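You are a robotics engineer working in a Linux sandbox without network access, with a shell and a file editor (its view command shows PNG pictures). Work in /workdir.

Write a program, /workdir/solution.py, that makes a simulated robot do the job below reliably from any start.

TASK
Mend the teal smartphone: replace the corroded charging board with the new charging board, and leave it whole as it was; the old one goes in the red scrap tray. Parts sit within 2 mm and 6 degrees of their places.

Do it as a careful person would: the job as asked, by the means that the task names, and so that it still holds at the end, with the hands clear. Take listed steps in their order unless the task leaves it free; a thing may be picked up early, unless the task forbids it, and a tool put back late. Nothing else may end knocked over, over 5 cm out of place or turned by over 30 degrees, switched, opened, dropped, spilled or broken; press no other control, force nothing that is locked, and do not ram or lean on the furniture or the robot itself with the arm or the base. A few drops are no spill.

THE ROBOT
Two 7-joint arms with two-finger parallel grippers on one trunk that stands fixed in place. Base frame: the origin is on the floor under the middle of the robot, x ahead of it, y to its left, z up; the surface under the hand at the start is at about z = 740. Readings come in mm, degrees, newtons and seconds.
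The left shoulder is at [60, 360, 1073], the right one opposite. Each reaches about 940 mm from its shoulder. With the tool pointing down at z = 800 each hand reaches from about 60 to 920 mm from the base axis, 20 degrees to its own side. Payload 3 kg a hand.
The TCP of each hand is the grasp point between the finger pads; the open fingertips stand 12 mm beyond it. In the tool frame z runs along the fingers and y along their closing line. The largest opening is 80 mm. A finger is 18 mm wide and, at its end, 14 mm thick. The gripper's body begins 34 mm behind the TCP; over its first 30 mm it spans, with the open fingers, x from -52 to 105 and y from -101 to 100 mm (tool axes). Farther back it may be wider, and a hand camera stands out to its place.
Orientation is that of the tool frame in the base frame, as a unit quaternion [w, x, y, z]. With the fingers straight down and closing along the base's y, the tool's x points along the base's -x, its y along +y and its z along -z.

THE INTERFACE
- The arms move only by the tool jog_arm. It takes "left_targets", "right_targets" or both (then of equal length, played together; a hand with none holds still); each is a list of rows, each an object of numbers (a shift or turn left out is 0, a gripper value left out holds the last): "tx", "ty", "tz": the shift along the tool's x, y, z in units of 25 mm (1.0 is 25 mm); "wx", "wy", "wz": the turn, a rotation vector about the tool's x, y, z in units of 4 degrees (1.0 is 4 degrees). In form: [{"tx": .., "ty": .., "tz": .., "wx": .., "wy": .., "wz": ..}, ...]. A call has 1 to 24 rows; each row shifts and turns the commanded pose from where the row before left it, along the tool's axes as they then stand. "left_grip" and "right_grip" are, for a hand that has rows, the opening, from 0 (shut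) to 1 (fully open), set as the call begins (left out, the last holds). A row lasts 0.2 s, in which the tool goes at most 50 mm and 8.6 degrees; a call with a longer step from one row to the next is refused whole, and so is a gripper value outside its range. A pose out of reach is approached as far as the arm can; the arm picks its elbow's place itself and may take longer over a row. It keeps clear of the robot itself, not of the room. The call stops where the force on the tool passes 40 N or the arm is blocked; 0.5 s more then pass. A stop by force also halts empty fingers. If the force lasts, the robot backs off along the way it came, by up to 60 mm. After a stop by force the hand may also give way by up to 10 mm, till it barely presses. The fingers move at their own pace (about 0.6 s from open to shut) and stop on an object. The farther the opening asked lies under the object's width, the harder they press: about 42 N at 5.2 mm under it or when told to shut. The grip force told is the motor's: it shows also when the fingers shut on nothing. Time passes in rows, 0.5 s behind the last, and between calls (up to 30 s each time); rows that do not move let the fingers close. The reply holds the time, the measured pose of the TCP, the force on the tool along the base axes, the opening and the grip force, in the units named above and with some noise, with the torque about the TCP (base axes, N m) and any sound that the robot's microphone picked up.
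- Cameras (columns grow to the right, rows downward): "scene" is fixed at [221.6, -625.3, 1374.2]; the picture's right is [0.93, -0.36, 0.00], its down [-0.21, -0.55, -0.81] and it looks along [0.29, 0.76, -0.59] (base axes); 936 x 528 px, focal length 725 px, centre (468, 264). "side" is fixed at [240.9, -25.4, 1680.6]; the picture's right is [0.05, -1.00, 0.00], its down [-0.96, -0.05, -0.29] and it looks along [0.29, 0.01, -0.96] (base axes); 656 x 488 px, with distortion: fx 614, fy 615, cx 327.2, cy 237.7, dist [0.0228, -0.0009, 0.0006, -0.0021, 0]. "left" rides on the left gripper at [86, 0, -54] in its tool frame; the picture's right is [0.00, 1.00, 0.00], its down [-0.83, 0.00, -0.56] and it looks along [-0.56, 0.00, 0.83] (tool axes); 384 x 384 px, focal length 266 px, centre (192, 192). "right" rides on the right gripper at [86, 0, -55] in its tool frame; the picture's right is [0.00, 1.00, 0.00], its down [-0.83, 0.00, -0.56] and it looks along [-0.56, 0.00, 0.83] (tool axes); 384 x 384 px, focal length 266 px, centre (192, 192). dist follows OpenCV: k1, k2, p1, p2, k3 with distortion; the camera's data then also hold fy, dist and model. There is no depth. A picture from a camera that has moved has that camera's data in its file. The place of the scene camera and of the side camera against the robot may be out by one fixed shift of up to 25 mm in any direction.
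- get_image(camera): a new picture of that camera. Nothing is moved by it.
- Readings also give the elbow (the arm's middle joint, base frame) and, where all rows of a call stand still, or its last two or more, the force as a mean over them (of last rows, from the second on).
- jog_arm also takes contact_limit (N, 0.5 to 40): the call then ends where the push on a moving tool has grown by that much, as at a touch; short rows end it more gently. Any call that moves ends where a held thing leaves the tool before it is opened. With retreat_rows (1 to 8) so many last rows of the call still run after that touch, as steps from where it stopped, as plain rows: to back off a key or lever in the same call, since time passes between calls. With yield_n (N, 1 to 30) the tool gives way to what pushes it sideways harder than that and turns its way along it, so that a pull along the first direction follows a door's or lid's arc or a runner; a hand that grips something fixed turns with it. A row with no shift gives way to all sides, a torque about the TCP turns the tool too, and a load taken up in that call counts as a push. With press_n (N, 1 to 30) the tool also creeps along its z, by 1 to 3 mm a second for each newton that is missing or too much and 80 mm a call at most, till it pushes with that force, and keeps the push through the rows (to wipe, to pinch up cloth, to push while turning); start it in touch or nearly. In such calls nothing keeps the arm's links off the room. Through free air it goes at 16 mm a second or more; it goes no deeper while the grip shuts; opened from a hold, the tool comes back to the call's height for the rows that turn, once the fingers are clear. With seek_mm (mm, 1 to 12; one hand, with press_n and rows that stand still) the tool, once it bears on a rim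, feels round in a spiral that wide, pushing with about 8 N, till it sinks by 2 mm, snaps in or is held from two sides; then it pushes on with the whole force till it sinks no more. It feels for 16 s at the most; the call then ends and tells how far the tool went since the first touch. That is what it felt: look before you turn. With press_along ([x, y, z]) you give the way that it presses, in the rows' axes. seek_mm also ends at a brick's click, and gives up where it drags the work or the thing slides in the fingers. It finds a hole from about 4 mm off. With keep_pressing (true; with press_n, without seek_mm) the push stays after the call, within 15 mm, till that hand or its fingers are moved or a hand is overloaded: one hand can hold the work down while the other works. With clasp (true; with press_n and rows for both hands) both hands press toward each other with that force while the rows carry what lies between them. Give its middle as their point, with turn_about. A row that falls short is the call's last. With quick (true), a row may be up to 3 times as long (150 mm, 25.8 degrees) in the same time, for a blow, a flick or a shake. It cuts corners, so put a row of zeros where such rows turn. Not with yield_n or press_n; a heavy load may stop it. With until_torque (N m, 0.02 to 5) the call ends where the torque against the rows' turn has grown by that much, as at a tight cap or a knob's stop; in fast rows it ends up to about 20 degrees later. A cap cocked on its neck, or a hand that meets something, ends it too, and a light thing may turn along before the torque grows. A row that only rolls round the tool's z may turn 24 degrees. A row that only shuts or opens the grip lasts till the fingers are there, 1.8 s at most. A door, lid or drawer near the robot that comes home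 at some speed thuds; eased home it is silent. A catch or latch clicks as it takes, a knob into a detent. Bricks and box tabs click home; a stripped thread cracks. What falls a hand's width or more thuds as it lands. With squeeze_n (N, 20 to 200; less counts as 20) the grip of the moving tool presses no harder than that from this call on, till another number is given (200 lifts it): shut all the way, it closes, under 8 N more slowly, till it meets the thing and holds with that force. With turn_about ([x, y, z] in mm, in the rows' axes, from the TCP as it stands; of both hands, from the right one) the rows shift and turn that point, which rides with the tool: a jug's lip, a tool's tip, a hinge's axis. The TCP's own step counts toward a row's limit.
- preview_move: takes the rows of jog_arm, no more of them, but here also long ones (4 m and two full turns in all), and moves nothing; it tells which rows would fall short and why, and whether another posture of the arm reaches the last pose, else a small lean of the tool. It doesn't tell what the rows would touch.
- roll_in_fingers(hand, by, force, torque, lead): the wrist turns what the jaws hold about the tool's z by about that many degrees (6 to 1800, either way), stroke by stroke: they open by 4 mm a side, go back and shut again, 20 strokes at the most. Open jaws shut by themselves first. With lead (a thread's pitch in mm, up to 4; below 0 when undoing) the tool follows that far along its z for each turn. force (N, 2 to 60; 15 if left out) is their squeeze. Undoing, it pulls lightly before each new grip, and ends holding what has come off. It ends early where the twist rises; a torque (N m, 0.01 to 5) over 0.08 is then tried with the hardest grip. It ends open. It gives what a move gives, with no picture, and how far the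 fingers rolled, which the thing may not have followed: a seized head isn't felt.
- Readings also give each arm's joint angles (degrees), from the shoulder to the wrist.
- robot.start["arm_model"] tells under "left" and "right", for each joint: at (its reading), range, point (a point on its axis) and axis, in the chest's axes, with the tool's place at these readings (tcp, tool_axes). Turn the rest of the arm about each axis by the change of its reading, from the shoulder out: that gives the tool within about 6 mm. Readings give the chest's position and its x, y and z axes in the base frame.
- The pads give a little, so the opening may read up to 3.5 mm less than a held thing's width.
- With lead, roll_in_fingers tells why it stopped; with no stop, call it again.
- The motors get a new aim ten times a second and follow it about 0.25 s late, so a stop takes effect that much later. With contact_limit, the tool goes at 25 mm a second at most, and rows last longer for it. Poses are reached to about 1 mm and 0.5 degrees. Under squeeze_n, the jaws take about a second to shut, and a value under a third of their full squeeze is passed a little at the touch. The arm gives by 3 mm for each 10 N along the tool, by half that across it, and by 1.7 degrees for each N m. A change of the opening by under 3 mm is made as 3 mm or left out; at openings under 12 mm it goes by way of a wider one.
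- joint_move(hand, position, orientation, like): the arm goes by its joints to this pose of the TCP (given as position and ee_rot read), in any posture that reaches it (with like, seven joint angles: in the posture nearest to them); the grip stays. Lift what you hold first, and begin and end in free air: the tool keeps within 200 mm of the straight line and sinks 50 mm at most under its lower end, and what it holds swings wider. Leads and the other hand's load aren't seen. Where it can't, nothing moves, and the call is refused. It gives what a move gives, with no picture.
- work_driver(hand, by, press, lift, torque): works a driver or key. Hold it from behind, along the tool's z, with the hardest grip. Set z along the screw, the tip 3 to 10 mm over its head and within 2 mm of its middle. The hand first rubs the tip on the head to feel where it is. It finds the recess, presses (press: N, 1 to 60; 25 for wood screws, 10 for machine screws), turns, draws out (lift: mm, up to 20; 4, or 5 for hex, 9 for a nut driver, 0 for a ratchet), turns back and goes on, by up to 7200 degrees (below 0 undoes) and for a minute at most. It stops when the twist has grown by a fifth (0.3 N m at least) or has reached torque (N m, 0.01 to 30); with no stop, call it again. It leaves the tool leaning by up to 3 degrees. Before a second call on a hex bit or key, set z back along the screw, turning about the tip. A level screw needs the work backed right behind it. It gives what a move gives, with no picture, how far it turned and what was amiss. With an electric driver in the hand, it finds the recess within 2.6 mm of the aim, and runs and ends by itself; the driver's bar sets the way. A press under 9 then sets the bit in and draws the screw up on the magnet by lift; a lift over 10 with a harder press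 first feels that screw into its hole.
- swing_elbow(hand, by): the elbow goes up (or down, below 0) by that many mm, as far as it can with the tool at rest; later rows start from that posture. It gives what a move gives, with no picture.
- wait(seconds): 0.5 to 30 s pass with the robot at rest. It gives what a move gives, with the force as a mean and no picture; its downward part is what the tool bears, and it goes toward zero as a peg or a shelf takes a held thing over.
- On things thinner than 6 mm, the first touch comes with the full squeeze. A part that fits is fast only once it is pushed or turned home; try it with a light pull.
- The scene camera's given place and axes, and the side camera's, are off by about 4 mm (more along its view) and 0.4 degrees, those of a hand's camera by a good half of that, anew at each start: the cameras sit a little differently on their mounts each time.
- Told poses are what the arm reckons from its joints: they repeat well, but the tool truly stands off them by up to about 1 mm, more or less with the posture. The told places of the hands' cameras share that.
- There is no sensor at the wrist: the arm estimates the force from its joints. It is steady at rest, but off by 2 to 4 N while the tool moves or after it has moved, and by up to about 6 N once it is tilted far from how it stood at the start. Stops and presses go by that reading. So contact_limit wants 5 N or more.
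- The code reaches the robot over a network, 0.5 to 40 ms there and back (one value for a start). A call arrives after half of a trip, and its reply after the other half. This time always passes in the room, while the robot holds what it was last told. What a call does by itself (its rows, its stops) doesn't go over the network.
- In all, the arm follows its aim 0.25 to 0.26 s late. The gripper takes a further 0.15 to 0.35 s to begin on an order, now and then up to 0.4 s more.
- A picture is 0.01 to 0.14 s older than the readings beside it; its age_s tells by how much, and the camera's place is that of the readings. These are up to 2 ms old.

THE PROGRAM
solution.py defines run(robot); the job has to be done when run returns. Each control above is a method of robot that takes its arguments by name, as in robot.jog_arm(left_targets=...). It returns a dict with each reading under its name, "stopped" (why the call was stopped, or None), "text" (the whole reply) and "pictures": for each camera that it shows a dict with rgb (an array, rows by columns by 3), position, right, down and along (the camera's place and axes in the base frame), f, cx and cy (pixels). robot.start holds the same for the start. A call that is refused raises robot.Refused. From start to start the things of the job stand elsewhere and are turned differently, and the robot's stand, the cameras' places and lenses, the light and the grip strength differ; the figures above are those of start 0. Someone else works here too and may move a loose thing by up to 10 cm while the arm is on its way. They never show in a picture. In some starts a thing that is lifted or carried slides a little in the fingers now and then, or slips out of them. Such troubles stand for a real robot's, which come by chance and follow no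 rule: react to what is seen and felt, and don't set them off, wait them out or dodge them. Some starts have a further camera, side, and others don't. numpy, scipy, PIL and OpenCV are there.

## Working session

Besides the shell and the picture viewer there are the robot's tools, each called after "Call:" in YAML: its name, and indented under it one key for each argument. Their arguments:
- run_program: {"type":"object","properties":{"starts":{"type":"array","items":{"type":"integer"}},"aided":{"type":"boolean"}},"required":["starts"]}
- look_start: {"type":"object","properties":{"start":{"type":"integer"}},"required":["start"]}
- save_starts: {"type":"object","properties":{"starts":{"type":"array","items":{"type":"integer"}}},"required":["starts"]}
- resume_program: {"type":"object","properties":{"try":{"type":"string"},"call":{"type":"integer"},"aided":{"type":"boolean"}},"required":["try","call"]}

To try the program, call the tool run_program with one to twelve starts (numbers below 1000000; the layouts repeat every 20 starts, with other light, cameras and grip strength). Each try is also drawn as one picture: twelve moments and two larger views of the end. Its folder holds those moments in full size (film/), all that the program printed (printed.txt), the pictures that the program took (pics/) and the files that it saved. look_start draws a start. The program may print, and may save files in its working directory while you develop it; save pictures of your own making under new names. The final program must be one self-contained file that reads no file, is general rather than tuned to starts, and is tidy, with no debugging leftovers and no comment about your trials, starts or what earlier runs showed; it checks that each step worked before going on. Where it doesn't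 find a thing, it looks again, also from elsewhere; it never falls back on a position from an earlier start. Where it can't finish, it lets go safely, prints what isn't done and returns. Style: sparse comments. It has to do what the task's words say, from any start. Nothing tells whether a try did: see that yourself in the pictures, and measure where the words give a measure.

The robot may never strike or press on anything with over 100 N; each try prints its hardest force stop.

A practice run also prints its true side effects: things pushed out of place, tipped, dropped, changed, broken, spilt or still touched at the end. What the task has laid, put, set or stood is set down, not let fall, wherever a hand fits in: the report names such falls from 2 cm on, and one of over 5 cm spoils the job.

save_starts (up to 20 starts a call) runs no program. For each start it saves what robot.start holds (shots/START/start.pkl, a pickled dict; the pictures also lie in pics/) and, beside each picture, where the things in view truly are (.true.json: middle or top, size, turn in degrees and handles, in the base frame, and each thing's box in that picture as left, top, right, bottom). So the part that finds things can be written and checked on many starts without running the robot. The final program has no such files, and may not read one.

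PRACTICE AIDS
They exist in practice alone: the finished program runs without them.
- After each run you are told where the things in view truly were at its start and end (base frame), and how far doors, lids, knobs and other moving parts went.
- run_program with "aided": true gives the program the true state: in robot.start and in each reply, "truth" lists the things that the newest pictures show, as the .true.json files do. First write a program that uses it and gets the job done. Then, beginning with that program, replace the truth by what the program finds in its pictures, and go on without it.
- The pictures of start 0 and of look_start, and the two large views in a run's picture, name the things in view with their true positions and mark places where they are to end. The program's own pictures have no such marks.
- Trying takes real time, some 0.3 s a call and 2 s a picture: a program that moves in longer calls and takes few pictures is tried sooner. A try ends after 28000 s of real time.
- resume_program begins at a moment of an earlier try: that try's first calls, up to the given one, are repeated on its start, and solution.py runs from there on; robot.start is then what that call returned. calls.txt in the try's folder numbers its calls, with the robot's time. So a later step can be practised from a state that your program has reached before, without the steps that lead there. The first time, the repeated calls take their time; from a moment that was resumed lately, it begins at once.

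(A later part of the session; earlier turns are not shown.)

```bash
cd /workdir; cat dev/main.py
```

```text
"""Replace the charging board of the clamped teal smartphone.

Things are found by fitting edge models to the hand camera's pictures. Lengths are in mm and angles in
degrees; a pose is a 4x4 matrix in the base frame, and a thing's origin is the middle of its underside.
"""
import itertools
import math
from dataclasses import dataclass

import cv2
import numpy as np
from numpy.linalg import inv, norm
from scipy.spatial.transform import Rotation


def pose(x=0.0, y=0.0, z=0.0, yaw=0.0):
    T = np.eye(4)
    T[:3, :3] = Rotation.from_euler("z", yaw, degrees=True).as_matrix()
    T[:3, 3] = x, y, z
    return T


def nudged(T, step):
    """T shifted by step[:3] and turned about its own origin by step[3:], in base axes."""
    out = T.copy()
    out[:3, :3] = Rotation.from_rotvec(np.array(step[3:], float), degrees=True).as_matrix() @ T[:3, :3]
    out[:3, 3] += step[:3]
    return out


def gap(T, origin):
    turn = Rotation.from_matrix(T[:3, :3] @ origin[:3, :3].T).as_rotvec(degrees=True)
    return np.r_[T[:3, 3] - origin[:3, 3], turn]


def apply(T, points):
    return np.asarray(points, float) @ T[:3, :3].T + T[:3, 3]


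def raised(T, height):
    return pose(z=height) @ T


def at_height(T, z):
    return raised(T, z - T[2, 3])


def wrapped(angle):
    return (angle + 180) % 360 - 180


def yaw_of(T):
    return math.degrees(math.atan2(T[1, 0] - T[0, 1], T[0, 0] + T[1, 1]))


def tilt_of(T):
    return math.degrees(math.acos(np.clip(T[2, 2], -1, 1)))


def level(T):
    return pose(*T[:3, 3], yaw_of(T))


# Colour steps from the outside of an edge to its inside.
DARK, LIGHT, ANY = (-1, -1, -1), (1, 1, 1), (0, 0, 0)
TEAL, BLUE, RED = (-1.4, 0.8, 0.6), (-1, -0.2, 1.2), (0.6, -1, -0.8)
GOLD, ORANGE, YELLOW = (1, 0.8, -0.7), (1, 0.1, -0.7), (0, 1, 0.2)


def edge(a, b, out, tone, wall=0.0, count=None):
    """Rows of point, direction, outward normal, tone and height of the wall under the edge."""
    a, b = np.array(a, float), np.array(b, float)
    length = norm(b - a)
    count = count or int(np.clip(length, 2, 10 + length / 4))
    points = a + np.outer((np.arange(count) + 0.5) / count, b - a)
    rest = np.r_[(b - a) / length, out, np.array(tone) / max(norm(tone), 1), wall]
    return np.hstack([points, np.tile(rest, (count, 1))])


def rect(x0, x1, y0, y1, z, tone, wall=0.0, corner=0.6, sides="nfrl"):
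    """The near, far, right and left edges of a rectangle."""
    c = corner
    lines = {"n": ((x0, y0 + c), (x0, y1 - c), (-1, 0)), "f": ((x1, y0 + c), (x1, y1 - c), (1, 0)),
             "r": ((x0 + c, y0), (x1 - c, y0), (0, -1)), "l": ((x0 + c, y1), (x1 - c, y1), (0, 1))}
    return np.vstack([edge((*a, z), (*b, z), (*out, 0), tone, wall) for a, b, out in map(lines.get, sides)])


def arc(x, y, z, radius, tone, count, wall=0.0, start=0, span=360):
    rows = []
    for a in np.radians(start + span * (np.arange(count) + 0.5) / count):
        out = np.array([math.cos(a), math.sin(a), 0])
        mid, side = (x, y, z) + radius * out, 0.1 * np.array([-out[1], out[0], 0])
        rows.append(edge(mid - side, mid + side, out, tone, wall, 1))
    return np.vstack(rows)


def rounded(x, y, z, radius, tone, wall):
    corners = [arc(a * (x - radius), b * (y - radius), z, radius, tone, 4, wall, 90 * k, 90)
               for k, (a, b) in enumerate(((1, 1), (-1, 1), (-1, -1), (1, -1)))]
    return np.vstack([rect(-x, x, -y, y, z, tone, wall, radius), *corners])


def placed(edges, T):
    out = edges.copy()
    out[:, :3] = apply(T, edges[:, :3])
    out[:, 3:6], out[:, 6:9] = edges[:, 3:6] @ T[:3, :3].T, edges[:, 6:9] @ T[:3, :3].T
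    return out


def both_sides(*edges):
    half = np.vstack(edges)
    return np.vstack([half, placed(half, np.diag([1.0, -1, 1, 1]))])


@dataclass(eq=False)
class Thing:
    name: str
    size: tuple
    edges: np.ndarray
    seat: tuple = (0, 0, 0)  # in the clamp's frame
    key: tuple = (0, 0, 0)  # the point that has to meet its guides
    lead: float = 0.0  # height over the seat at which it meets them
    slack: float = 2.0  # it is in its guides once it is this close to the seat
    tip: float = 1.0  # height of the fingertips over its underside when gripped
    turn: float = 0.0  # the hand's yaw against it
    snaps: bool = False
    redness: tuple = (-1, 1)  # range of (red - blue) / (red + blue) at its middle

    @property
    def span(self):
        return self.size[0 if self.turn else 1]

    def corners(self, margin=0.0):
        x, y, z = self.size
        return np.array([(a * (x / 2 + margin), b * (y / 2 + margin), c) for a in (-1, 1) for b in (-1, 1) for c in (0, z)])


FINGERS = both_sides(edge((9, 49.24, -2.5), (9, 49.05, 8), (0, 1, 0), DARK, count=14),
                     edge((6, 48.45, -5.3), (-7, 48.5, -5.3), (0, 1, 0), DARK, count=14),
                     edge((9, 41.5, 9.35), (9, 48, 9.35), (0, 0, 1), DARK, count=10),
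                     edge((-9, 41.5, -5.3), (-9, 47, -5.3), (0, 0, -1), DARK, count=5))
JAW = np.vstack([rect(-74, -62.1, -20, 20, 17.05, LIGHT, 6.95, sides="nlr"), rect(-74, -62.1, -20, 20, 17.05, LIGHT, sides="f")])
BOARD = both_sides(rect(-6.87, -3.2, 12.73, 20.85, 0.8, GOLD), rect(-7.5, -3.2, -4.3, 4.3, 4, DARK, sides="l"))

CLAMP = Thing("phone", (166, 92, 27), np.vstack([
    rect(-82.8, 82.8, -45.85, 45.85, 9.4, DARK, 9, 7), JAW, placed(JAW, pose(yaw=180))[::2]]))
TRAY = Thing("scrap tray", (100, 76, 20), rounded(48.2, 36.2, 19.3, 7, RED, 19), redness=(0.35, 1))
HOUSING = Thing("housing", (124, 60, 9), np.vstack([
    rounded(61.85, 29.9, 8.45, 8, TEAL, 9), rect(28.6, 55.4, 6.6, 23.3, 9, -np.array(TEAL), corner=4),
    arc(35.25, 15, 9, 2.1, LIGHT, 8)]), seat=(0, 0, 18), lead=7.5, slack=2.5, tip=2.0, snaps=True)
BATTERY = Thing("battery", (59, 46, 5), np.vstack([
    rect(-29.3, 17.4, -22.9, 22.9, 5, DARK, 4.85, 2, "nlr"), rect(17.4, 28.9, -22.1, 22.1, 5, ORANGE, corner=1),
    *(rect(20.9, 27.4, y - 1.85, y + 1.85, 5, YELLOW) for y in (-4.4, -9.7, -15))]), seat=(-9, 0, 20), lead=5.0, slack=1.0, tip=0.8)
SPEAKER = Thing("speaker", (21, 50, 6), np.vstack([
    rect(-10.4, 10.4, -24.8, 24.8, 6, DARK, 6, 3.5, "flr"), edge((-10.4, -11, 6), (-10.4, 11, 6), (-1, 0, 0), DARK, 1.3),
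    rect(-7.45, 5.85, -11.1, 11.1, 6, LIGHT),
    both_sides(edge((-10.4, 16, 6), (-10.4, 21.5, 6), (-1, 0, 0), DARK, 5.75), arc(1.05, 18, 6, 1.55, DARK, 12))]),
    seat=(-49.2, 0, 19), key=(1, 0, 0), lead=5.5, tip=1.3, snaps=True)
OLD = Thing("corroded board", (15, 46, 4), np.vstack([BOARD, BOARD, rect(-7.5, 7.5, -22.8, 22.8, 0.8, ANY, 0.8, 1.5)]),
            seat=(-50.6, 0, 19), turn=90, redness=(0.3, 1))
NEW = Thing("new board", (15, 46, 4), np.vstack([BOARD, both_sides(
    rect(-7.5, 7.5, -22.8, 22.8, 0.8, BLUE, 0.8, 1.5, "l"), rect(-7.5, 7.5, -11.25, 11.25, 4, GOLD, corner=1, sides="l"),
    edge((7.5, 13.5, 0.8), (7.5, 21.5, 0.8), (1, 0, 0), BLUE, 0.8),
    *(arc(x, y, 4, 1.1, DARK, 4, start=45) for x in (2.53, -1.84) for y in (2.2, 6.6)))]),
    seat=(-50.6, 0, 19), key=(2.5, 0, 0), lead=5.5, turn=90, redness=(-1, 0.3))
CLOSED = Thing("phone", CLAMP.size, np.vstack([CLAMP.edges, placed(HOUSING.edges, pose(*HOUSING.seat))]))

DOWN = np.diag([-1.0, 1, -1, 1])
FINGERTIP = 12.0
MAT_GUESS = 746.0
CARRY = 32.0  # height of a carried part over the mat
REACH = 790.0
FOUND = 0.55  # share of a model's edges that has to agree with the picture


class Mishap(Exception):
    """A step did not work."""


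class View:
    def __init__(self, picture):
        self.rgb = cv2.GaussianBlur(picture["rgb"].astype(np.float32), (0, 0), 0.6)
        self.f, self.centre = picture["f"], np.array([picture["cx"], picture["cy"]]) - 0.5
        self.T = pose(*picture["position"])
        self.T[:3, :3] = Rotation.from_matrix(np.column_stack([picture[k] for k in ("right", "down", "along")])).as_matrix()
        self.hidden = np.zeros(self.rgb.shape[:2], np.uint8)

    def project(self, points):
        q = (points - self.T[:3, 3]) @ self.T[:3, :3]
        return self.f * q[..., :2] / np.maximum(q[..., 2:], 1.0) + self.centre

    def hide(self, corners):
        cv2.fillConvexPoly(self.hidden, cv2.convexHull(np.round(self.project(corners)).astype(np.int32)), 1)

    def hide_fingers(self, tool, width):
        rings = ((11, 9.6, (0.3, 15)), (-6.6, 9.6, (0.3, 16)), (-6.6, 9.6, (8.3, 16)), (-34, 13, (13, 30)))
        for side, part in itertools.product((1, -1), (rings[:2], rings[2:])):
            self.hide(apply(tool, [(x, side * (width / 2 + y), z) for z, w, ys in part for x in (-w, w) for y in ys]))

    def sees(self, uv):
        h, w = self.hidden.shape
        u, v = np.round(uv[..., 0]).astype(int), np.round(uv[..., 1]).astype(int)
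        return (u > 3) & (u < w - 4) & (v > 3) & (v < h - 4) & (self.hidden[v.clip(0, h - 1), u.clip(0, w - 1)] == 0)

    def sample(self, uv):
        uv = uv.astype(np.float32)
        return cv2.remap(self.rgb, uv[..., 0], uv[..., 1], cv2.INTER_CUBIC, borderMode=cv2.BORDER_REPLICATE)

    def plan(self, T, cells, step):
        """The picture redrawn on the plane of T (rows along x, columns along y), and where it shows that plane."""
        axis = step * np.arange(-cells, cells + 1)
        x, y = np.meshgrid(axis, axis, indexing="ij")
        uv = self.project(apply(T, np.dstack([x, y, 0 * x])))
        return self.sample(uv), self.sees(uv)

    def outline(self, edges, T):
        """Edge points as seen from here: a wall that faces the camera ends at its foot."""
        e = placed(edges, T)
        points, along, out = e[:, :3], e[:, 3:6], e[:, 6:9]
        points -= np.outer((((self.T[:3, 3] - points) * out).sum(1) > 0) * e[:, 12], T[:3, 2])
        uv = self.project(points)
        tangent = self.project(points + 0.1 * along) - uv
        tangent /= norm(tangent, axis=1, keepdims=True) + 1e-9
        normal = tangent[:, ::-1] * (1, -1)
        normal *= np.sign(((self.project(points + 0.1 * out) - uv) * normal).sum(1))[:, None]
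        return points, uv, normal, tangent

    def match(self, edges, T, reach):
        """For each edge point, how many pixels outward the picture's edge lies, and how clear it is."""
        points, uv, normal, tangent = self.outline(edges, T)
        ks = np.arange(-reach - 1, reach + 1.1, 0.5)
        line = uv[:, None] + ks[None, :, None] * normal[:, None]
        colour = (self.sample(line + 0.5 * tangent[:, None]) + self.sample(line - 0.5 * tangent[:, None])) / 2
        change, tone = colour[:, :-2] - colour[:, 2:], edges[:, 9:12]
        step = np.where(tone.any(1)[:, None], np.einsum("nkc,nc->nk", change, tone), norm(change, axis=2))
        mid, ks = step[:, 1:-1], ks[2:-2]
        peaks = np.where((mid >= step[:, :-2]) & (mid > step[:, 2:]), mid, 0)
        n, i = np.arange(len(uv)), (peaks * np.exp(-0.7 * (ks / reach) ** 2)).argmax(1)
        a, b, c = step[n, i], step[n, i + 1], step[n, i + 2]
        offset = ks[i] + 0.25 * np.clip((c - a) / np.maximum(2 * b - a - c, 1e-6), -1, 1)
        seen = self.sees(uv) & self.sees(uv + 2 * normal) & self.sees(uv - 2 * normal)
        return points, uv, normal, offset, np.clip((peaks[n, i] - 2.5) / 10, 0, 1) * seen, seen

    def fit(self, edges, guess, spread, starts=None, reaches=(6, 4, 2.5, 1.5, 1.5)):
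        """The pose near guess that best puts the edges on the picture's, and the share of them that agree."""
        prior, results = 1 / np.asarray(spread, float) ** 2, []
        for T in starts or [guess]:
            for reach in reaches:
                points, uv, normal, offset, weight, seen = self.match(edges, T, reach)
                slope = np.stack([((self.project(points + 0.01 * e) - uv) * normal).sum(1) * 100 for e in np.eye(3)], 1)
                J = np.hstack([slope, np.radians(np.cross(points - T[:3, 3], slope))])
                step, error = np.zeros(6), gap(T, guess)
                for scale in np.array([2, 1, 0.6, 0.4, 0.3]) * reach:
                    w = weight / (1 + ((offset - J @ step) / scale) ** 2) ** 2
                    step = np.linalg.solve(J.T * w @ J + np.diag(prior), J.T * w @ offset - prior * error)
                T = nudged(T, step)
            agree = np.minimum(4 * weight, 1) / (1 + ((offset - J @ step) / 0.9) ** 4)
            results.append((T, agree.sum() / max(seen.sum(), 0.4 * len(edges))))
        return max(results, key=lambda result: result[1])

    def candidates(self, thing, around, radius, count=10):
        """Level poses near around at which the thing's edges run the way the picture's do."""
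        edges = thing.edges[::len(thing.edges) // 70 + 1]
        step = max(0.9, max(thing.size) / 60)
        cells, pad = int(radius / step), int(norm(thing.size[:2]) / 2 / step) + 2
        origin, slopes, maps = pose(*around[:3, 3]), {}, {}

        def response(z, tone, sector):
            if z not in slopes:
                plan, seen = self.plan(raised(origin, z), cells + pad, step)
                plan, seen = cv2.GaussianBlur(plan, (0, 0), 0.7), cv2.erode(seen.astype(np.uint8), None)
                slopes[z] = np.stack(np.gradient(plan, axis=(0, 1))) * seen[None, :, :, None]
            if (z, tone, sector) not in maps:
                g = slopes[z] @ np.float32(tone) if any(tone) else slopes[z][..., 2]
                inward = -math.cos(sector * math.pi / 8) * g[0] - math.sin(sector * math.pi / 8) * g[1]
                agree = (np.maximum(inward, 0) if any(tone) else np.abs(inward)) / (np.hypot(*g) + 3)
                maps[z, tone, sector] = cv2.dilate((200 * agree ** 3).astype(np.uint8), np.ones((2, 2)))
            return maps[z, tone, sector]

        yaws, n = np.arange(0, 360, 5), 2 * cells + 1
        score = np.zeros((len(yaws), n, n), np.uint16)
        for k, yaw in enumerate(yaws):
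            for e in placed(edges, pose(yaw=yaw)):
                i, j = (np.round(e[:2] / step + 0.5) + pad).astype(int)
                sector = round(math.atan2(e[7], e[6]) * 8 / math.pi) % 16
                score[k] += response(round(e[2]), tuple(e[9:12]), sector)[i:i + n, j:j + n]
        poses = []
        for _ in range(count):
            k, i, j = np.unravel_index(score.argmax(), score.shape)
            poses.append(origin @ pose((i - cells) * step, (j - cells) * step, 0, yaws[k]))
            score[np.arange(k - 3, k + 4) % len(yaws), max(i - 5, 0):i + 6, max(j - 5, 0):j + 6] = 0
        return poses

    def colour_fits(self, thing, T):
        red, _, blue = np.median(self.plan(T @ pose(2, 0, 4), 4, thing.size[0] / 15)[0], axis=(0, 1))
        return thing.redness[0] <= (red - blue) / (red + blue + 1) <= thing.redness[1]

    def find(self, thing, around, radius, spread):
        fits = [self.fit(thing.edges, T, spread) for T in self.candidates(thing, around, radius)]
        fits = [fit for fit in fits if self.colour_fits(thing, fit[0])]
        return max(fits, key=lambda fit: fit[1], default=(around, 0.0))


class Hand:
    MOUNT = np.array([[0, -0.8269, -0.5623, 85.5], [1, 0, 0, 0], [0, -0.5623, 0.8269, -54.5], [0, 0, 0, 1]])

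    def __init__(self, robot, side):
        self.robot, self.side, self.sign = robot, side, 1 if side == "left" else -1
< truncated lines 310-459 >
...0, 450 * hand.sign, top) @ DOWN)

    def use(self, *poses):
        """Bring in a hand that reaches all these poses, if there is one."""
        able = [hand for hand in (self.hand, *self.hands) if hand.reaches(*poses)]
        if able and able[0] is not self.hand:
            self.park(self.hand)
            self.hand = able[0]
            self.travel(viewpoint(poses[0], 270))
            self.hand.calibrate()
        return bool(able)

    def find_phone(self):
        self.park(self.hands[1])
        for mat, x, y in itertools.product(MAT_GUESS + np.array([0, 35, -35]), (560, 400, 720), (100, -120, 320)):
            self.hand.go(viewpoint(pose(x, y, mat), 370))
            if self.hand.mount is None:
                self.hand.calibrate()
            first, score = self.hand.look().find(CLOSED, pose(x, y, mat), 280, (5, 5, 20, 0.5, 0.5, 5))
            if score < FOUND:
                continue
            # A picture of the phone would not stay in place when seen from elsewhere.
            self.hand.go(pose(-40, 80 * np.sign(first[1, 3] - y)) @ self.hand.aim)
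            T, score = self.hand.look().fit(CLOSED.edges, first, (5, 5, 20, 0.5, 0.5, 5))
            if score > FOUND + 0.1 and norm(gap(T, first)[:2]) < 10:
                self.poses[CLAMP] = self.bench = level(T)
                self.mat = T[2, 3]
                self.travel(viewpoint(T, 270))
                self.hand.calibrate()
                return self.locate(CLAMP)
        raise Mishap("the phone is not to be seen")

    def overviews(self, near):
        """Pictures of the bench from above, starting at near."""
        grid = [pose(x, y) @ self.bench for x in (-90, 40) for y in (0, -170, 170, -320, 320)]
        for T in [near] + sorted(grid, key=lambda T: norm(gap(T, near)[:2])):
            T = pose(min(T[0, 3], self.bench[0, 3] + 80), T[1, 3], self.mat)
            if self.use(viewpoint(T, 270)):
                self.travel(viewpoint(T, 270), 80)
                yield self.hand.look(), T

    def guesses(self, thing):
        last = self.poses.get(thing)
        if last is not None:
            yield last
        for view, middle in self.overviews(self.bench if last is None else last):
            for height in (0,) if thing in (CLAMP, TRAY) else (3, 20):
                T, score = view.find(self.model(thing), raised(middle, height), 210, (5, 5, 5, 1, 1, 5))
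                if score > FOUND - 0.1 and T[0, 3] < self.bench[0, 3] + 150:
                    yield level(T)

    def model(self, thing):
        return CLOSED if thing is CLAMP and HOUSING in self.inside else thing

    def measure(self, view, thing, guess):
        edges = self.model(thing).edges
        if thing in (CLAMP, TRAY):
            T, score = view.find(self.model(thing), guess, 40, (5, 5, 5, 0.15, 0.15, 5))
            if thing is CLAMP and abs(wrapped(yaw_of(T) - yaw_of(guess))) > 90 and HOUSING not in self.inside:
                T = T @ pose(yaw=180)
            return level(T), score
        T, score = view.find(thing, guess, 45, (5, 5, 10, 1, 1, 5))
        leans = [nudged(T, (0, 0, 0, *turn)) for turn in np.outer((-14, 14), T[:3, :2].T).reshape(4, 3)]
        leaning, better = view.fit(edges, T, (5, 5, 10, 15, 15, 5), [T] + leans)
        if better > score + 0.05 and tilt_of(leaning) > 3 and view.colour_fits(thing, leaning):
            return leaning, better
        if abs(T[2, 3] - self.mat) < 2.5:
            T = view.fit(edges, at_height(level(T), self.mat), (3, 3, 0.5, 0.2, 0.2, 3))[0]
        return level(T), score

    def locate(self, thing, goal=None):
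        """Measure thing from close above it; search the bench if it is not where it was."""
        for T in self.guesses(thing):
            for _ in range(3):
                if not self.use(T):
                    break
                if thing in (CLAMP, TRAY):
                    self.travel(viewpoint(T, 180), 80)
                else:
                    self.approach(thing, T, goal)
                guess, (T, score) = T, self.measure(self.hand.look(), thing, T)
                if score < FOUND:
                    break
                if norm(gap(T, guess)[:3]) < 8 and (thing is TRAY or abs(gap(T, guess)[5]) < 10):
                    self.poses[thing] = T
                    if thing is CLAMP:
                        self.mat = T[2, 3]
                    return T
        raise Mishap(f"the {thing.name} is not to be seen")

    def track_phone(self, view):
        T, score = view.fit(CLAMP.edges, self.poses[CLAMP], (3, 3, 0.8, 0.15, 0.15, 2))
        if score < FOUND - 0.1:
            raise Mishap("the phone has moved")
        self.poses[CLAMP] = level(T)

    def free_spot(self, part, hands):
        """The nearest patch of bare mat with room for the part and the fingers."""
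        phone, start = at_height(self.poses[CLAMP], self.mat), self.place_of(part)
        cells, step = 150, 2.0
        axis = step * np.arange(-cells, cells + 1)
        grid = apply(phone, np.dstack([*np.meshgrid(axis, axis, indexing="ij"), np.zeros((len(axis),) * 2)]))
        cost = norm(grid - start[:3, 3], axis=2)
        if part is not NEW:
            cost -= 0.4 * norm(grid - self.poses[NEW][:3, 3], axis=2)
        for view, _ in self.overviews(pose(-60) @ phone):
            plan, seen = view.plan(phone, cells, step)
            around = seen & (norm(grid - phone[:3, 3], axis=2) < 170)
            if around.sum() < 3000:
                continue
            shade = cv2.GaussianBlur(plan, (0, 0), 1) / np.median(plan[around], axis=0)
            bare = seen & (np.ptp(shade, axis=2) < 0.16 * shade.mean(2)) & (shade.mean(2) > 0.62)
            room = np.ones([int((length + 48) / step) for length in part.size[:2]], np.uint8)
            free = (cv2.erode(bare.astype(np.uint8), room, borderValue=0) > 0) & (grid[..., 0] < self.bench[0, 3] + 50)
            for point in grid[free][np.argsort(cost[free])]:
                spot = pose(*point, yaw_of(phone))
                if all(hand.reaches(spot) for hand in hands):
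                    return spot
        raise Mishap(f"there is no room for the {part.name}")

    def grasp(self, part, T, goal):
        """Tool pose that grips the part at T, rather the way round that can also put it at goal."""
        hand = self.hand
        grips = [pose(z=FINGERTIP + part.tip, yaw=part.turn + flip) @ DOWN for flip in (0, 180)]
        return T @ max(grips, key=lambda g: (hand.can_turn(level(T) @ g), goal is None or hand.can_turn(goal @ g)))

    def approach(self, part, T, goal):
        tool = self.grasp(part, level(T), goal)
        self.travel(at_height(tool, max(tool[2, 3] + 20, self.mat + 50)), part.span + 12)

    def pick(self, part, goal):
        if part in self.inside:
            self.use(self.seat(part))
            self.approach(part, self.seat(part), goal)
            self.track_phone(self.hand.look())
            T = self.seat(part)
        else:
            T = self.locate(part, goal)
        hand, tool = self.hand, self.grasp(part, T, goal)
        hand.settle(raised(tool, 10), 0.6)
        if hand.lower(tool[2, 3]) > 3:
            raise Mishap(f"the fingers do not get down beside the {part.name}")
        hand.grip(0)
        if not -4 < hand.width - part.span < 1.5:
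            raise Mishap(f"the fingers missed the {part.name}")
        hand.held, seated = part, part in self.inside
        self.inside.discard(part)
        self.poses[part], self.nominal = T, inv(tool) @ T
        hand.lift(12, step=2.5)

    def grip_on(self, part):
        """The held part's pose in the tool's frame, seen against the bare mat."""
        view = self.hand.look()
        grip = self.nominal
        starts = [view.tool @ nudged(grip, (x, 0, z, 0, pitch, 0))
                  for x, z, pitch in itertools.product((-5, -2.5, 0, 2.5, 5), (0, 3), (-8, 0, 8))]
        guess = view.tool @ grip
        T, score = view.fit(part.edges, guess, (4, 4, 3, 8, 8, 2), starts)
        if score < FOUND:
            raise Mishap(f"the {part.name} sits askew in the fingers")
        return inv(view.tool) @ T

    def carry_pose(self, T, grip):
        """Upright tool pose that brings the held part over T, turned like it as far as the wrist goes."""
        tool = T @ inv(grip)
        return pose(*T[:2, 3], self.mat + CARRY + FINGERTIP + 2, self.hand.limit(yaw_of(tool @ DOWN))) @ DOWN

    def release(self):
        hand = self.hand
        hand.held = None
        hand.grip(min(hand.width + 7, 80))
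        hand.lift(20)

    def set_down(self, part, z):
        hand = self.hand
        hand.go(at_height(hand.aim, z + FINGERTIP + 12), step=6)
        hand.lower(z + FINGERTIP)
        self.poses[part] = at_height(level(hand.tool @ self.nominal), z)
        self.release()

    def lay(self, part):
        self.travel(self.carry_pose(self.spot, self.nominal))
        self.set_down(part, self.mat)

    def fetch(self, part, goal):
        """Take the part into a hand that can bring it to goal; failing that, toward the other hand."""
        start = self.place_of(part)
        direct = any(hand.reaches(start, goal) for hand in self.hands)
        if part in self.inside or abs(start[2, 3] - self.mat) > 1.5 or not direct:
            able = [hand for hand in (self.hand, *self.hands) if hand.reaches(start, goal)]
            self.spot = self.free_spot(part, able[:1] or self.hands)
        else:
            self.spot = at_height(level(start), self.mat)
        self.use(start, goal)
        self.pick(part, goal)
        if not self.hand.reaches(goal):
            raise Mishap(f"the {part.name} has to change hands")

    def set_aside(self, part):
        if part in self.inside or self.locate(part)[2, 3] > self.mat + 1.5:
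            self.fetch(part, self.seat(part))
            self.lay(part)
            if self.locate(part)[2, 3] > self.mat + 1.5:
                raise Mishap(f"the {part.name} does not lie on the mat")

    def in_tray(self):
        tray = self.locate(TRAY)
        T, score = self.hand.look().find(OLD, raised(tray, 4), 45, (5, 5, 3, 2, 2, 5))
        return score > FOUND and (np.abs((inv(tray) @ T)[:2, 3]) < (44, 32)).all()

    def scrap(self):
        if self.in_tray():
            return
        if OLD not in self.inside:
            self.locate(OLD)
        tray = self.poses[TRAY]
        self.fetch(OLD, at_height(pose(*tray[:3, 3], yaw_of(self.place_of(OLD))), self.mat))
        hand = self.hand
        self.travel(pose(*tray[:2, 3], self.mat + CARRY + FINGERTIP + 2, yaw_of(hand.aim @ DOWN)) @ DOWN)
        view = hand.look()
        view.hide(apply(view.tool @ self.nominal, OLD.corners(1)))
        T, score = view.fit(TRAY.edges, tray, (5, 5, 1, 0.2, 0.2, 3))
        if score < FOUND - 0.15 or not view.colour_fits(TRAY, T):
            raise Mishap("the tray has moved")
        self.set_down(OLD, self.mat + 4)
        if not self.in_tray():
            raise Mishap("the corroded board is not in the tray")

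    def fitting(self, part, grip):
        """Tool pose that seats the held part, with the closing line kept level."""
        seat = self.seat(part)
        tool = seat @ inv(grip)
        tool = nudged(tool, (0, 0, 0, *(math.degrees(math.asin(tool[2, 1])) * tool[:3, 0])))
        tool[:3, 3] += apply(seat, part.key) - apply(tool @ grip, part.key)
        return raised(tool, seat[2, 3] - apply(tool @ grip, part.corners())[:, 2].min())

    def align(self, part, grip, bias):
        """Bring the part to just over its guides; gives the tool's height with the part seated."""
        hand = self.hand
        self.travel(raised(self.fitting(part, grip), part.lead + 5))
        for attempt in range(4):
            view = hand.look()
            moved = view.fit(part.edges, view.tool @ grip, (2, 2, 0.3, 0.3, 0.3, 0.3))
            if moved[1] < FOUND - 0.15 or norm(gap(moved[0], view.tool @ grip)[:3]) > 1.5:
                raise Mishap(f"the {part.name} has slid in the fingers")
            view.hide(apply(view.tool @ grip, part.corners(0.5)))
            self.track_phone(view)
            error = gap(pose(*bias) @ self.fitting(part, grip), view.tool)
            seated = nudged(hand.tool, error)
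            if attempt and norm(error[:2]) < 0.4:
                break
            hand.settle(raised(seated, part.lead + 1.5), 0.3)
        return seated[2, 3]

    def check_seated(self, part):
        self.approach(part, self.seat(part), None)
        view = self.hand.look()
        self.track_phone(view)
        T, score = view.fit(part.edges, self.seat(part), (2, 2, 0.2, 0.2, 0.2, 2))
        self.poses[part] = T
        error = gap(T, self.seat(part))
        if score < FOUND or norm(error[:2]) > 1.0 or abs(error[5]) > 1.5:
            raise Mishap(f"the {part.name} is not in its seat")

    def install(self, part):
        self.locate(part, self.seat(part))
        self.fetch(part, self.seat(part))
        hand = self.hand
        if self.poses[part][2, 3] > self.mat + 9:
            self.travel(self.carry_pose(self.spot, self.nominal))
        grip = self.grip_on(part)
        off = gap(grip, self.nominal)
        if norm(off[:3]) > 4 or abs(off[3]) > 8 or abs(off[4]) > 3 or not hand.can_turn(self.fitting(part, grip)):
            raise Mishap(f"the {part.name} needs a better grip")
        for bias in ((0, 0), (0, 0), (0.7, 0), (-0.7, 0), (0, 0.7), (0, -0.7)):
            z = self.align(part, grip, bias)
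            if hand.lower(z - 1) - 1 < part.slack:
                break
            hand.go(at_height(hand.aim, z + part.lead + 3), step=3)
        else:
            raise Mishap(f"the {part.name} does not go into its guides")
        if part.snaps:
            hand.press(25)
        self.poses[part] = self.seat(part)
        self.release()
        self.check_seated(part)
        self.inside.add(part)

    def recover(self):
        hand = self.hand
        if hand.held:
            self.lay(hand.held)
        else:
            hand.grip(min(hand.width + 7, 80))
            hand.go(at_height(hand.aim, max(hand.aim[2, 3], self.mat + 60)), step=10)

    def persist(self, step, *args):
        for attempt in range(8):
            try:
                if attempt:
                    self.recover()
                    if self.bench is not None:
                        self.locate(CLAMP)
                return step(*args)
            except Mishap as mishap:
                print(f"{mishap}; trying again")
        raise Mishap("too many tries")

    def mend(self):
        self.persist(self.find_phone)
        for thing in (NEW, TRAY):
            self.persist(self.locate, thing)
        for part in (HOUSING, BATTERY, SPEAKER):
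            self.persist(self.set_aside, part)
        self.persist(self.scrap)
        for part in (NEW, SPEAKER, BATTERY, HOUSING):
            self.persist(self.install, part)


def run(robot):
    job = Job(robot)
    job.mend()
    job.travel(viewpoint(job.poses[CLAMP], 270), 80)
```

```bash
cd /workdir; cat dev/debug.py; cat dev/mkd.sh; wc runs/012_start3/log.txt; ls runs/012_start3
```

```text
# ---- dev-only tracing ----
import functools, pickle, traceback
np.set_printoptions(suppress=True, linewidth=170, precision=2)
_n = [0]
_last = {}
def _short(a):
    if isinstance(a, Thing): return a.name
    if isinstance(a, np.ndarray) and a.shape == (4, 4):
        T = a @ DOWN if a[2, 2] < 0 else a
        return f"({a[0,3]:.1f},{a[1,3]:.1f},{a[2,3]:.1f} y{yaw_of(T):.1f} t{tilt_of(T):.1f})"
    if isinstance(a, (tuple, list)): return '[' + ' '.join(map(_short, a)) + ']'
    if isinstance(a, (float, np.floating)): return f'{a:.2f}'
    if isinstance(a, (View, Hand)): return ''
    return str(a)
def _trace(cls, name, extra=None):
    f = getattr(cls, name)
    @functools.wraps(f)
    def g(self, *a, **k):
        r = f(self, *a, **k)
        _log.write(f"{_last.get('t')} #{_last.get('calls')} {name} {' '.join(map(_short, a))} -> {_short(r)} {extra(self, r, *a) if extra else ''}\n"); _log.flush()
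        return r
    setattr(cls, name, g)
_log = open('log.txt', 'w')
_read = Hand.read
def _r(self, reply):
    _read(self, reply); _last['t'] = reply['t']
    _last['calls'] = _last.get('calls', -2) + 1
    h = [l for l in reply['text'].split('\n') if 'heard' in l]
    if h or reply['stopped']: _log.write(f"{reply['t']}    {h} stopped={reply['stopped']} z={self.tool[2,3]} F={reply[self.side+'_ft_force']} w={self.width}\n")
    if h: _last.setdefault('sounds', []).append(h[0].split(':', 1)[1].strip()[:12])
Hand.read = _r
_pic = Hand.picture
def _p(self):
    v = _pic(self); _n[0] += 1; v.n = _n[0]; v.items = []; _last['view'] = v; _last['calls'] += 1
    _last.setdefault('views', []).append(v); v.width = self.width
    return v
Hand.picture = _p
_fit = View.fit
_depth = [0]
def _f(self, edges, guess, spread, *a, **k):
    r = _fit(self, edges, guess, spread, *a, **k)
    if not _depth[0]:
        name = next((t.name for t in (CLAMP, CLOSED, TRAY, HOUSING, BATTERY, SPEAKER, OLD, NEW) if t.edges is edges), 'fingers')
        self.items.append((name, edges, r[0]))
        _log.write(f"      pic{self.n} fit {name} {_short(r)} d={gap(r[0], guess)}\n")
    return r
View.fit = _f
_find = View.find
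def _fd(self, thing, *a):
    _depth[0] += 1; r = _find(self, thing, *a); _depth[0] -= 1
    self.items.append((thing.name, thing.edges, r[0])); _log.write(f"      pic{self.n} find {thing.name} {_short(r)}\n")
    return r
View.find = _fd
_trace(Hand, 'lower', lambda s, r, *a: f'F={s.push}')
_trace(Hand, 'press', lambda s, r, *a: f'z={s.tool[2,3]} F={s.push}')
_trace(Hand, 'grip', lambda s, r, *a: f'w={s.width} z={s.tool[2,3]}')
_trace(Hand, 'settle', lambda s, r, *a: f'err={gap(a[0], s.tool)}')
for _m in ('locate', 'free_spot', 'pick', 'lay', 'align', 'check_seated', 'scrap', 'install', 'set_aside', 'recover'): _trace(Job, _m)
_trace(Job, 'grip_on', lambda s, r, *a: f'off={gap(r, s.nominal)}')
_print = print
def print(*a):
    _print(_last.get('t'), *a); _log.write('!!! ' + ' '.join(map(str, a)) + '\n')
_run = run
def run(robot):
    try:
        _run(robot)
    finally:
        _print('sounds', _last.get('sounds'))
        pickle.dump([dict(n=v.n, rgb=v.rgb.clip(0, 255).astype(np.uint8), T=v.T, tool=v.tool, f=v.f, centre=v.centre, hidden=v.hidden, items=v.items, width=v.width) for v in _last.get('views', [])], open('views.pkl', 'wb'))
        _log.close()
#!/bin/bash
cat /workdir/dev/main.py /workdir/dev/debug.py "$@" > /workdir/solution.py
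  294  3412 22712 runs/012_start3/log.txt
calls.txt
film
film.png
log.txt
pics
printed.txt
solution.py
views.pkl
```

```bash
cd /workdir; sed -n 305,462p dev/main.py
```

```text
    MOUNT = np.array([[0, -0.8269, -0.5623, 85.5], [1, 0, 0, 0], [0, -0.5623, 0.8269, -54.5], [0, 0, 0, 1]])

    def __init__(self, robot, side):
        self.robot, self.side, self.sign = robot, side, 1 if side == "left" else -1
        self.read(robot.start)
        self.aim = self.tool
        self.mount = None
        self.held = None

    def read(self, reply):
        w, x, y, z = reply[f"{self.side}_ee_rot"]
        self.tool = pose(*reply[f"{self.side}_position"])
        self.tool[:3, :3] = Rotation.from_quat([x, y, z, w]).as_matrix()
        self.width = reply[f"{self.side}_gripper_width"]
        self.push = reply[f"{self.side}_ft_force"][2]
        self.text = reply["text"]

    def reaches(self, *poses):
        return all(math.hypot(T[0, 3] - 60, T[1, 3] - 360 * self.sign) < REACH for T in poses)

    def limit(self, yaw):
        """The nearest yaw that the wrist can take."""
        middle = -30 * self.sign
        return middle + np.clip(wrapped(yaw - middle), -105, 105)

    def can_turn(self, tool):
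        yaw = yaw_of(tool @ DOWN)
        return abs(wrapped(self.limit(yaw) - yaw)) < 0.01

    def jog(self, rows, width=None, **options):
        options[f"{self.side}_targets"] = rows
        if width is not None:
            options[f"{self.side}_grip"] = float(width) / 80
        reply = self.robot.jog_arm(**options)
        self.read(reply)
        if self.held and self.width < self.held.span - 6:
            part, self.held, self.aim = self.held, None, self.tool
            raise Mishap(f"the {part.name} slipped out")
        return reply["stopped"]

    def move(self, target, width=None, step=40.0, **options):
        """Go straight to target; tells whether the move was stopped."""
        start, way = self.aim, gap(target, self.aim)
        yaws = [self.limit(yaw_of(T @ DOWN)) for T in (start, target)]
        if abs(yaws[1] - yaws[0]) > 150:
            return self.move(pose(*(start[:3, 3] + way[:3] / 2), np.mean(yaws)) @ DOWN, width, step) or self.move(target, width, step)
        count = max(1, math.ceil(norm(way[:3]) / step), math.ceil(norm(way[3:]) / 7.5))
        rows = []
        for i in range(count):
            back = nudged(start, way * i / count)[:3, :3].T / count
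            row = np.r_[back @ way[:3] / 25, back @ way[3:] / 4]
            rows.append(dict(zip(("tx", "ty", "tz", "wx", "wy", "wz"), map(float, row))))
        self.aim = target
        for i in range(0, count, 24):
            if self.jog(rows[i:i + 24], width, **options):
                done = (self.tool[:3, 3] - start[:3, 3]) @ way[:3] / max(way[:3] @ way[:3], 1e-6)
                self.aim = nudged(start, way * np.clip(done, 0, 1)) if "contact_limit" in options else self.tool
                return True
        miss = gap(self.tool, target)
        if norm(miss[:3]) > 5 or norm(miss[3:]) > 2:
            self.aim = self.tool
            return True
        return False

    def go(self, target, width=None, step=40.0):
        if self.move(target, width, step):
            raise Mishap("the hand did not get where it should")

    def lift(self, height, step=10.0):
        self.go(raised(self.aim, height), step=step)

    def lower(self, z, limit=8):
        """Go down to z or until something pushes back; tells how far above z the tool ends."""
        free = self.push
        for _ in range(4):
            if not self.move(at_height(self.aim, z), step=1.5, contact_limit=limit) or self.push - free > limit / 2:
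                break
        return self.tool[2, 3] - z

    def settle(self, target, tolerance):
        """The joints stick over short ways, so repeat the approach until the reading is on target."""
        self.go(target, step=10)
        for attempt in range(12):
            error = gap(target, self.tool)
            if norm(error[:2]) < tolerance * (1 + attempt / 12):
                break
            aim = nudged(self.aim, (*(0.7 * error[:2]), 0, 0, 0, 0))
            self.go(raised(aim, 2))
            self.go(aim)

    def grip(self, width):
        self.jog([{"tx": 0.0}], width)

    def press(self, force):
        self.jog([{"tx": 0.0}] * 8, press_n=force)
        self.aim = at_height(self.aim, self.tool[2, 3])

    def picture(self):
        view = View(self.robot.get_image(camera=self.side)["pictures"][self.side])
        view.tool = view.T @ inv(self.MOUNT)
        return view

    def look(self):
        view = self.picture()
        view.T = view.tool @ self.mount
        view.hide_fingers(view.tool, self.width)
        return view

    def calibrate(self):
        """Find how the camera sits on its mount from where it sees the open fingers."""
        self.grip(80)
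        view = self.picture()
        starts = [view.tool @ pose(*shift) for shift in itertools.product((-3.5, 0, 3.5), repeat=3)]
        T, score = view.fit(FINGERS, view.tool, (3, 3, 3, 0.2, 0.2, 0.2), starts)
        if score < FOUND:
            raise Mishap("the camera does not show the fingers clearly")
        self.mount = inv(T) @ view.T


def viewpoint(T, height):
    """Upright tool pose whose camera looks at T from that high."""
    return pose(T[0, 3] + 85.5 - 0.47 * height, T[1, 3], T[2, 3] + height - 54.5) @ DOWN


class Job:
    def __init__(self, robot):
        self.hands = [Hand(robot, side) for side in ("left", "right")]
        self.hand = self.hands[0]
        self.poses = {}
        self.inside = {HOUSING, BATTERY, SPEAKER, OLD}
        self.mat = MAT_GUESS
        self.bench = None  # the phone's first place; the leaflet stands behind it
        self.spot = None  # bare mat for the part in the hand

    def seat(self, part):
        return self.poses[CLAMP] @ pose(*part.seat)

    def place_of(self, thing):
        return self.seat(thing) if thing in self.inside else self.poses.get(thing)

    def travel(self, target, width=None):
        hand, floor = self.hand, self.mat + CARRY + FINGERTIP + 2
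        step, way = 20.0 if hand.held else 40.0, gap(target, hand.aim)
        if norm(way[:2]) > 6 or norm(way[3:]) > 8:
            if hand.aim[2, 3] < floor - 1:
                hand.go(at_height(hand.aim, floor), step=10)
            if target[2, 3] < floor:
                hand.go(at_height(target, floor), width, step)
        hand.go(target, width, step)

    def park(self, hand):
        top = max(self.mat + 300, hand.aim[2, 3])
        hand.go(at_height(level(hand.aim @ DOWN) @ DOWN, top))
        hand.go(pose(400, 450 * hand.sign, top) @ DOWN)

    def use(self, *poses):
        """Bring in a hand that reaches all these poses, if there is one."""
        able = [hand for hand in (self.hand, *self.hands) if hand.reaches(*poses)]
```

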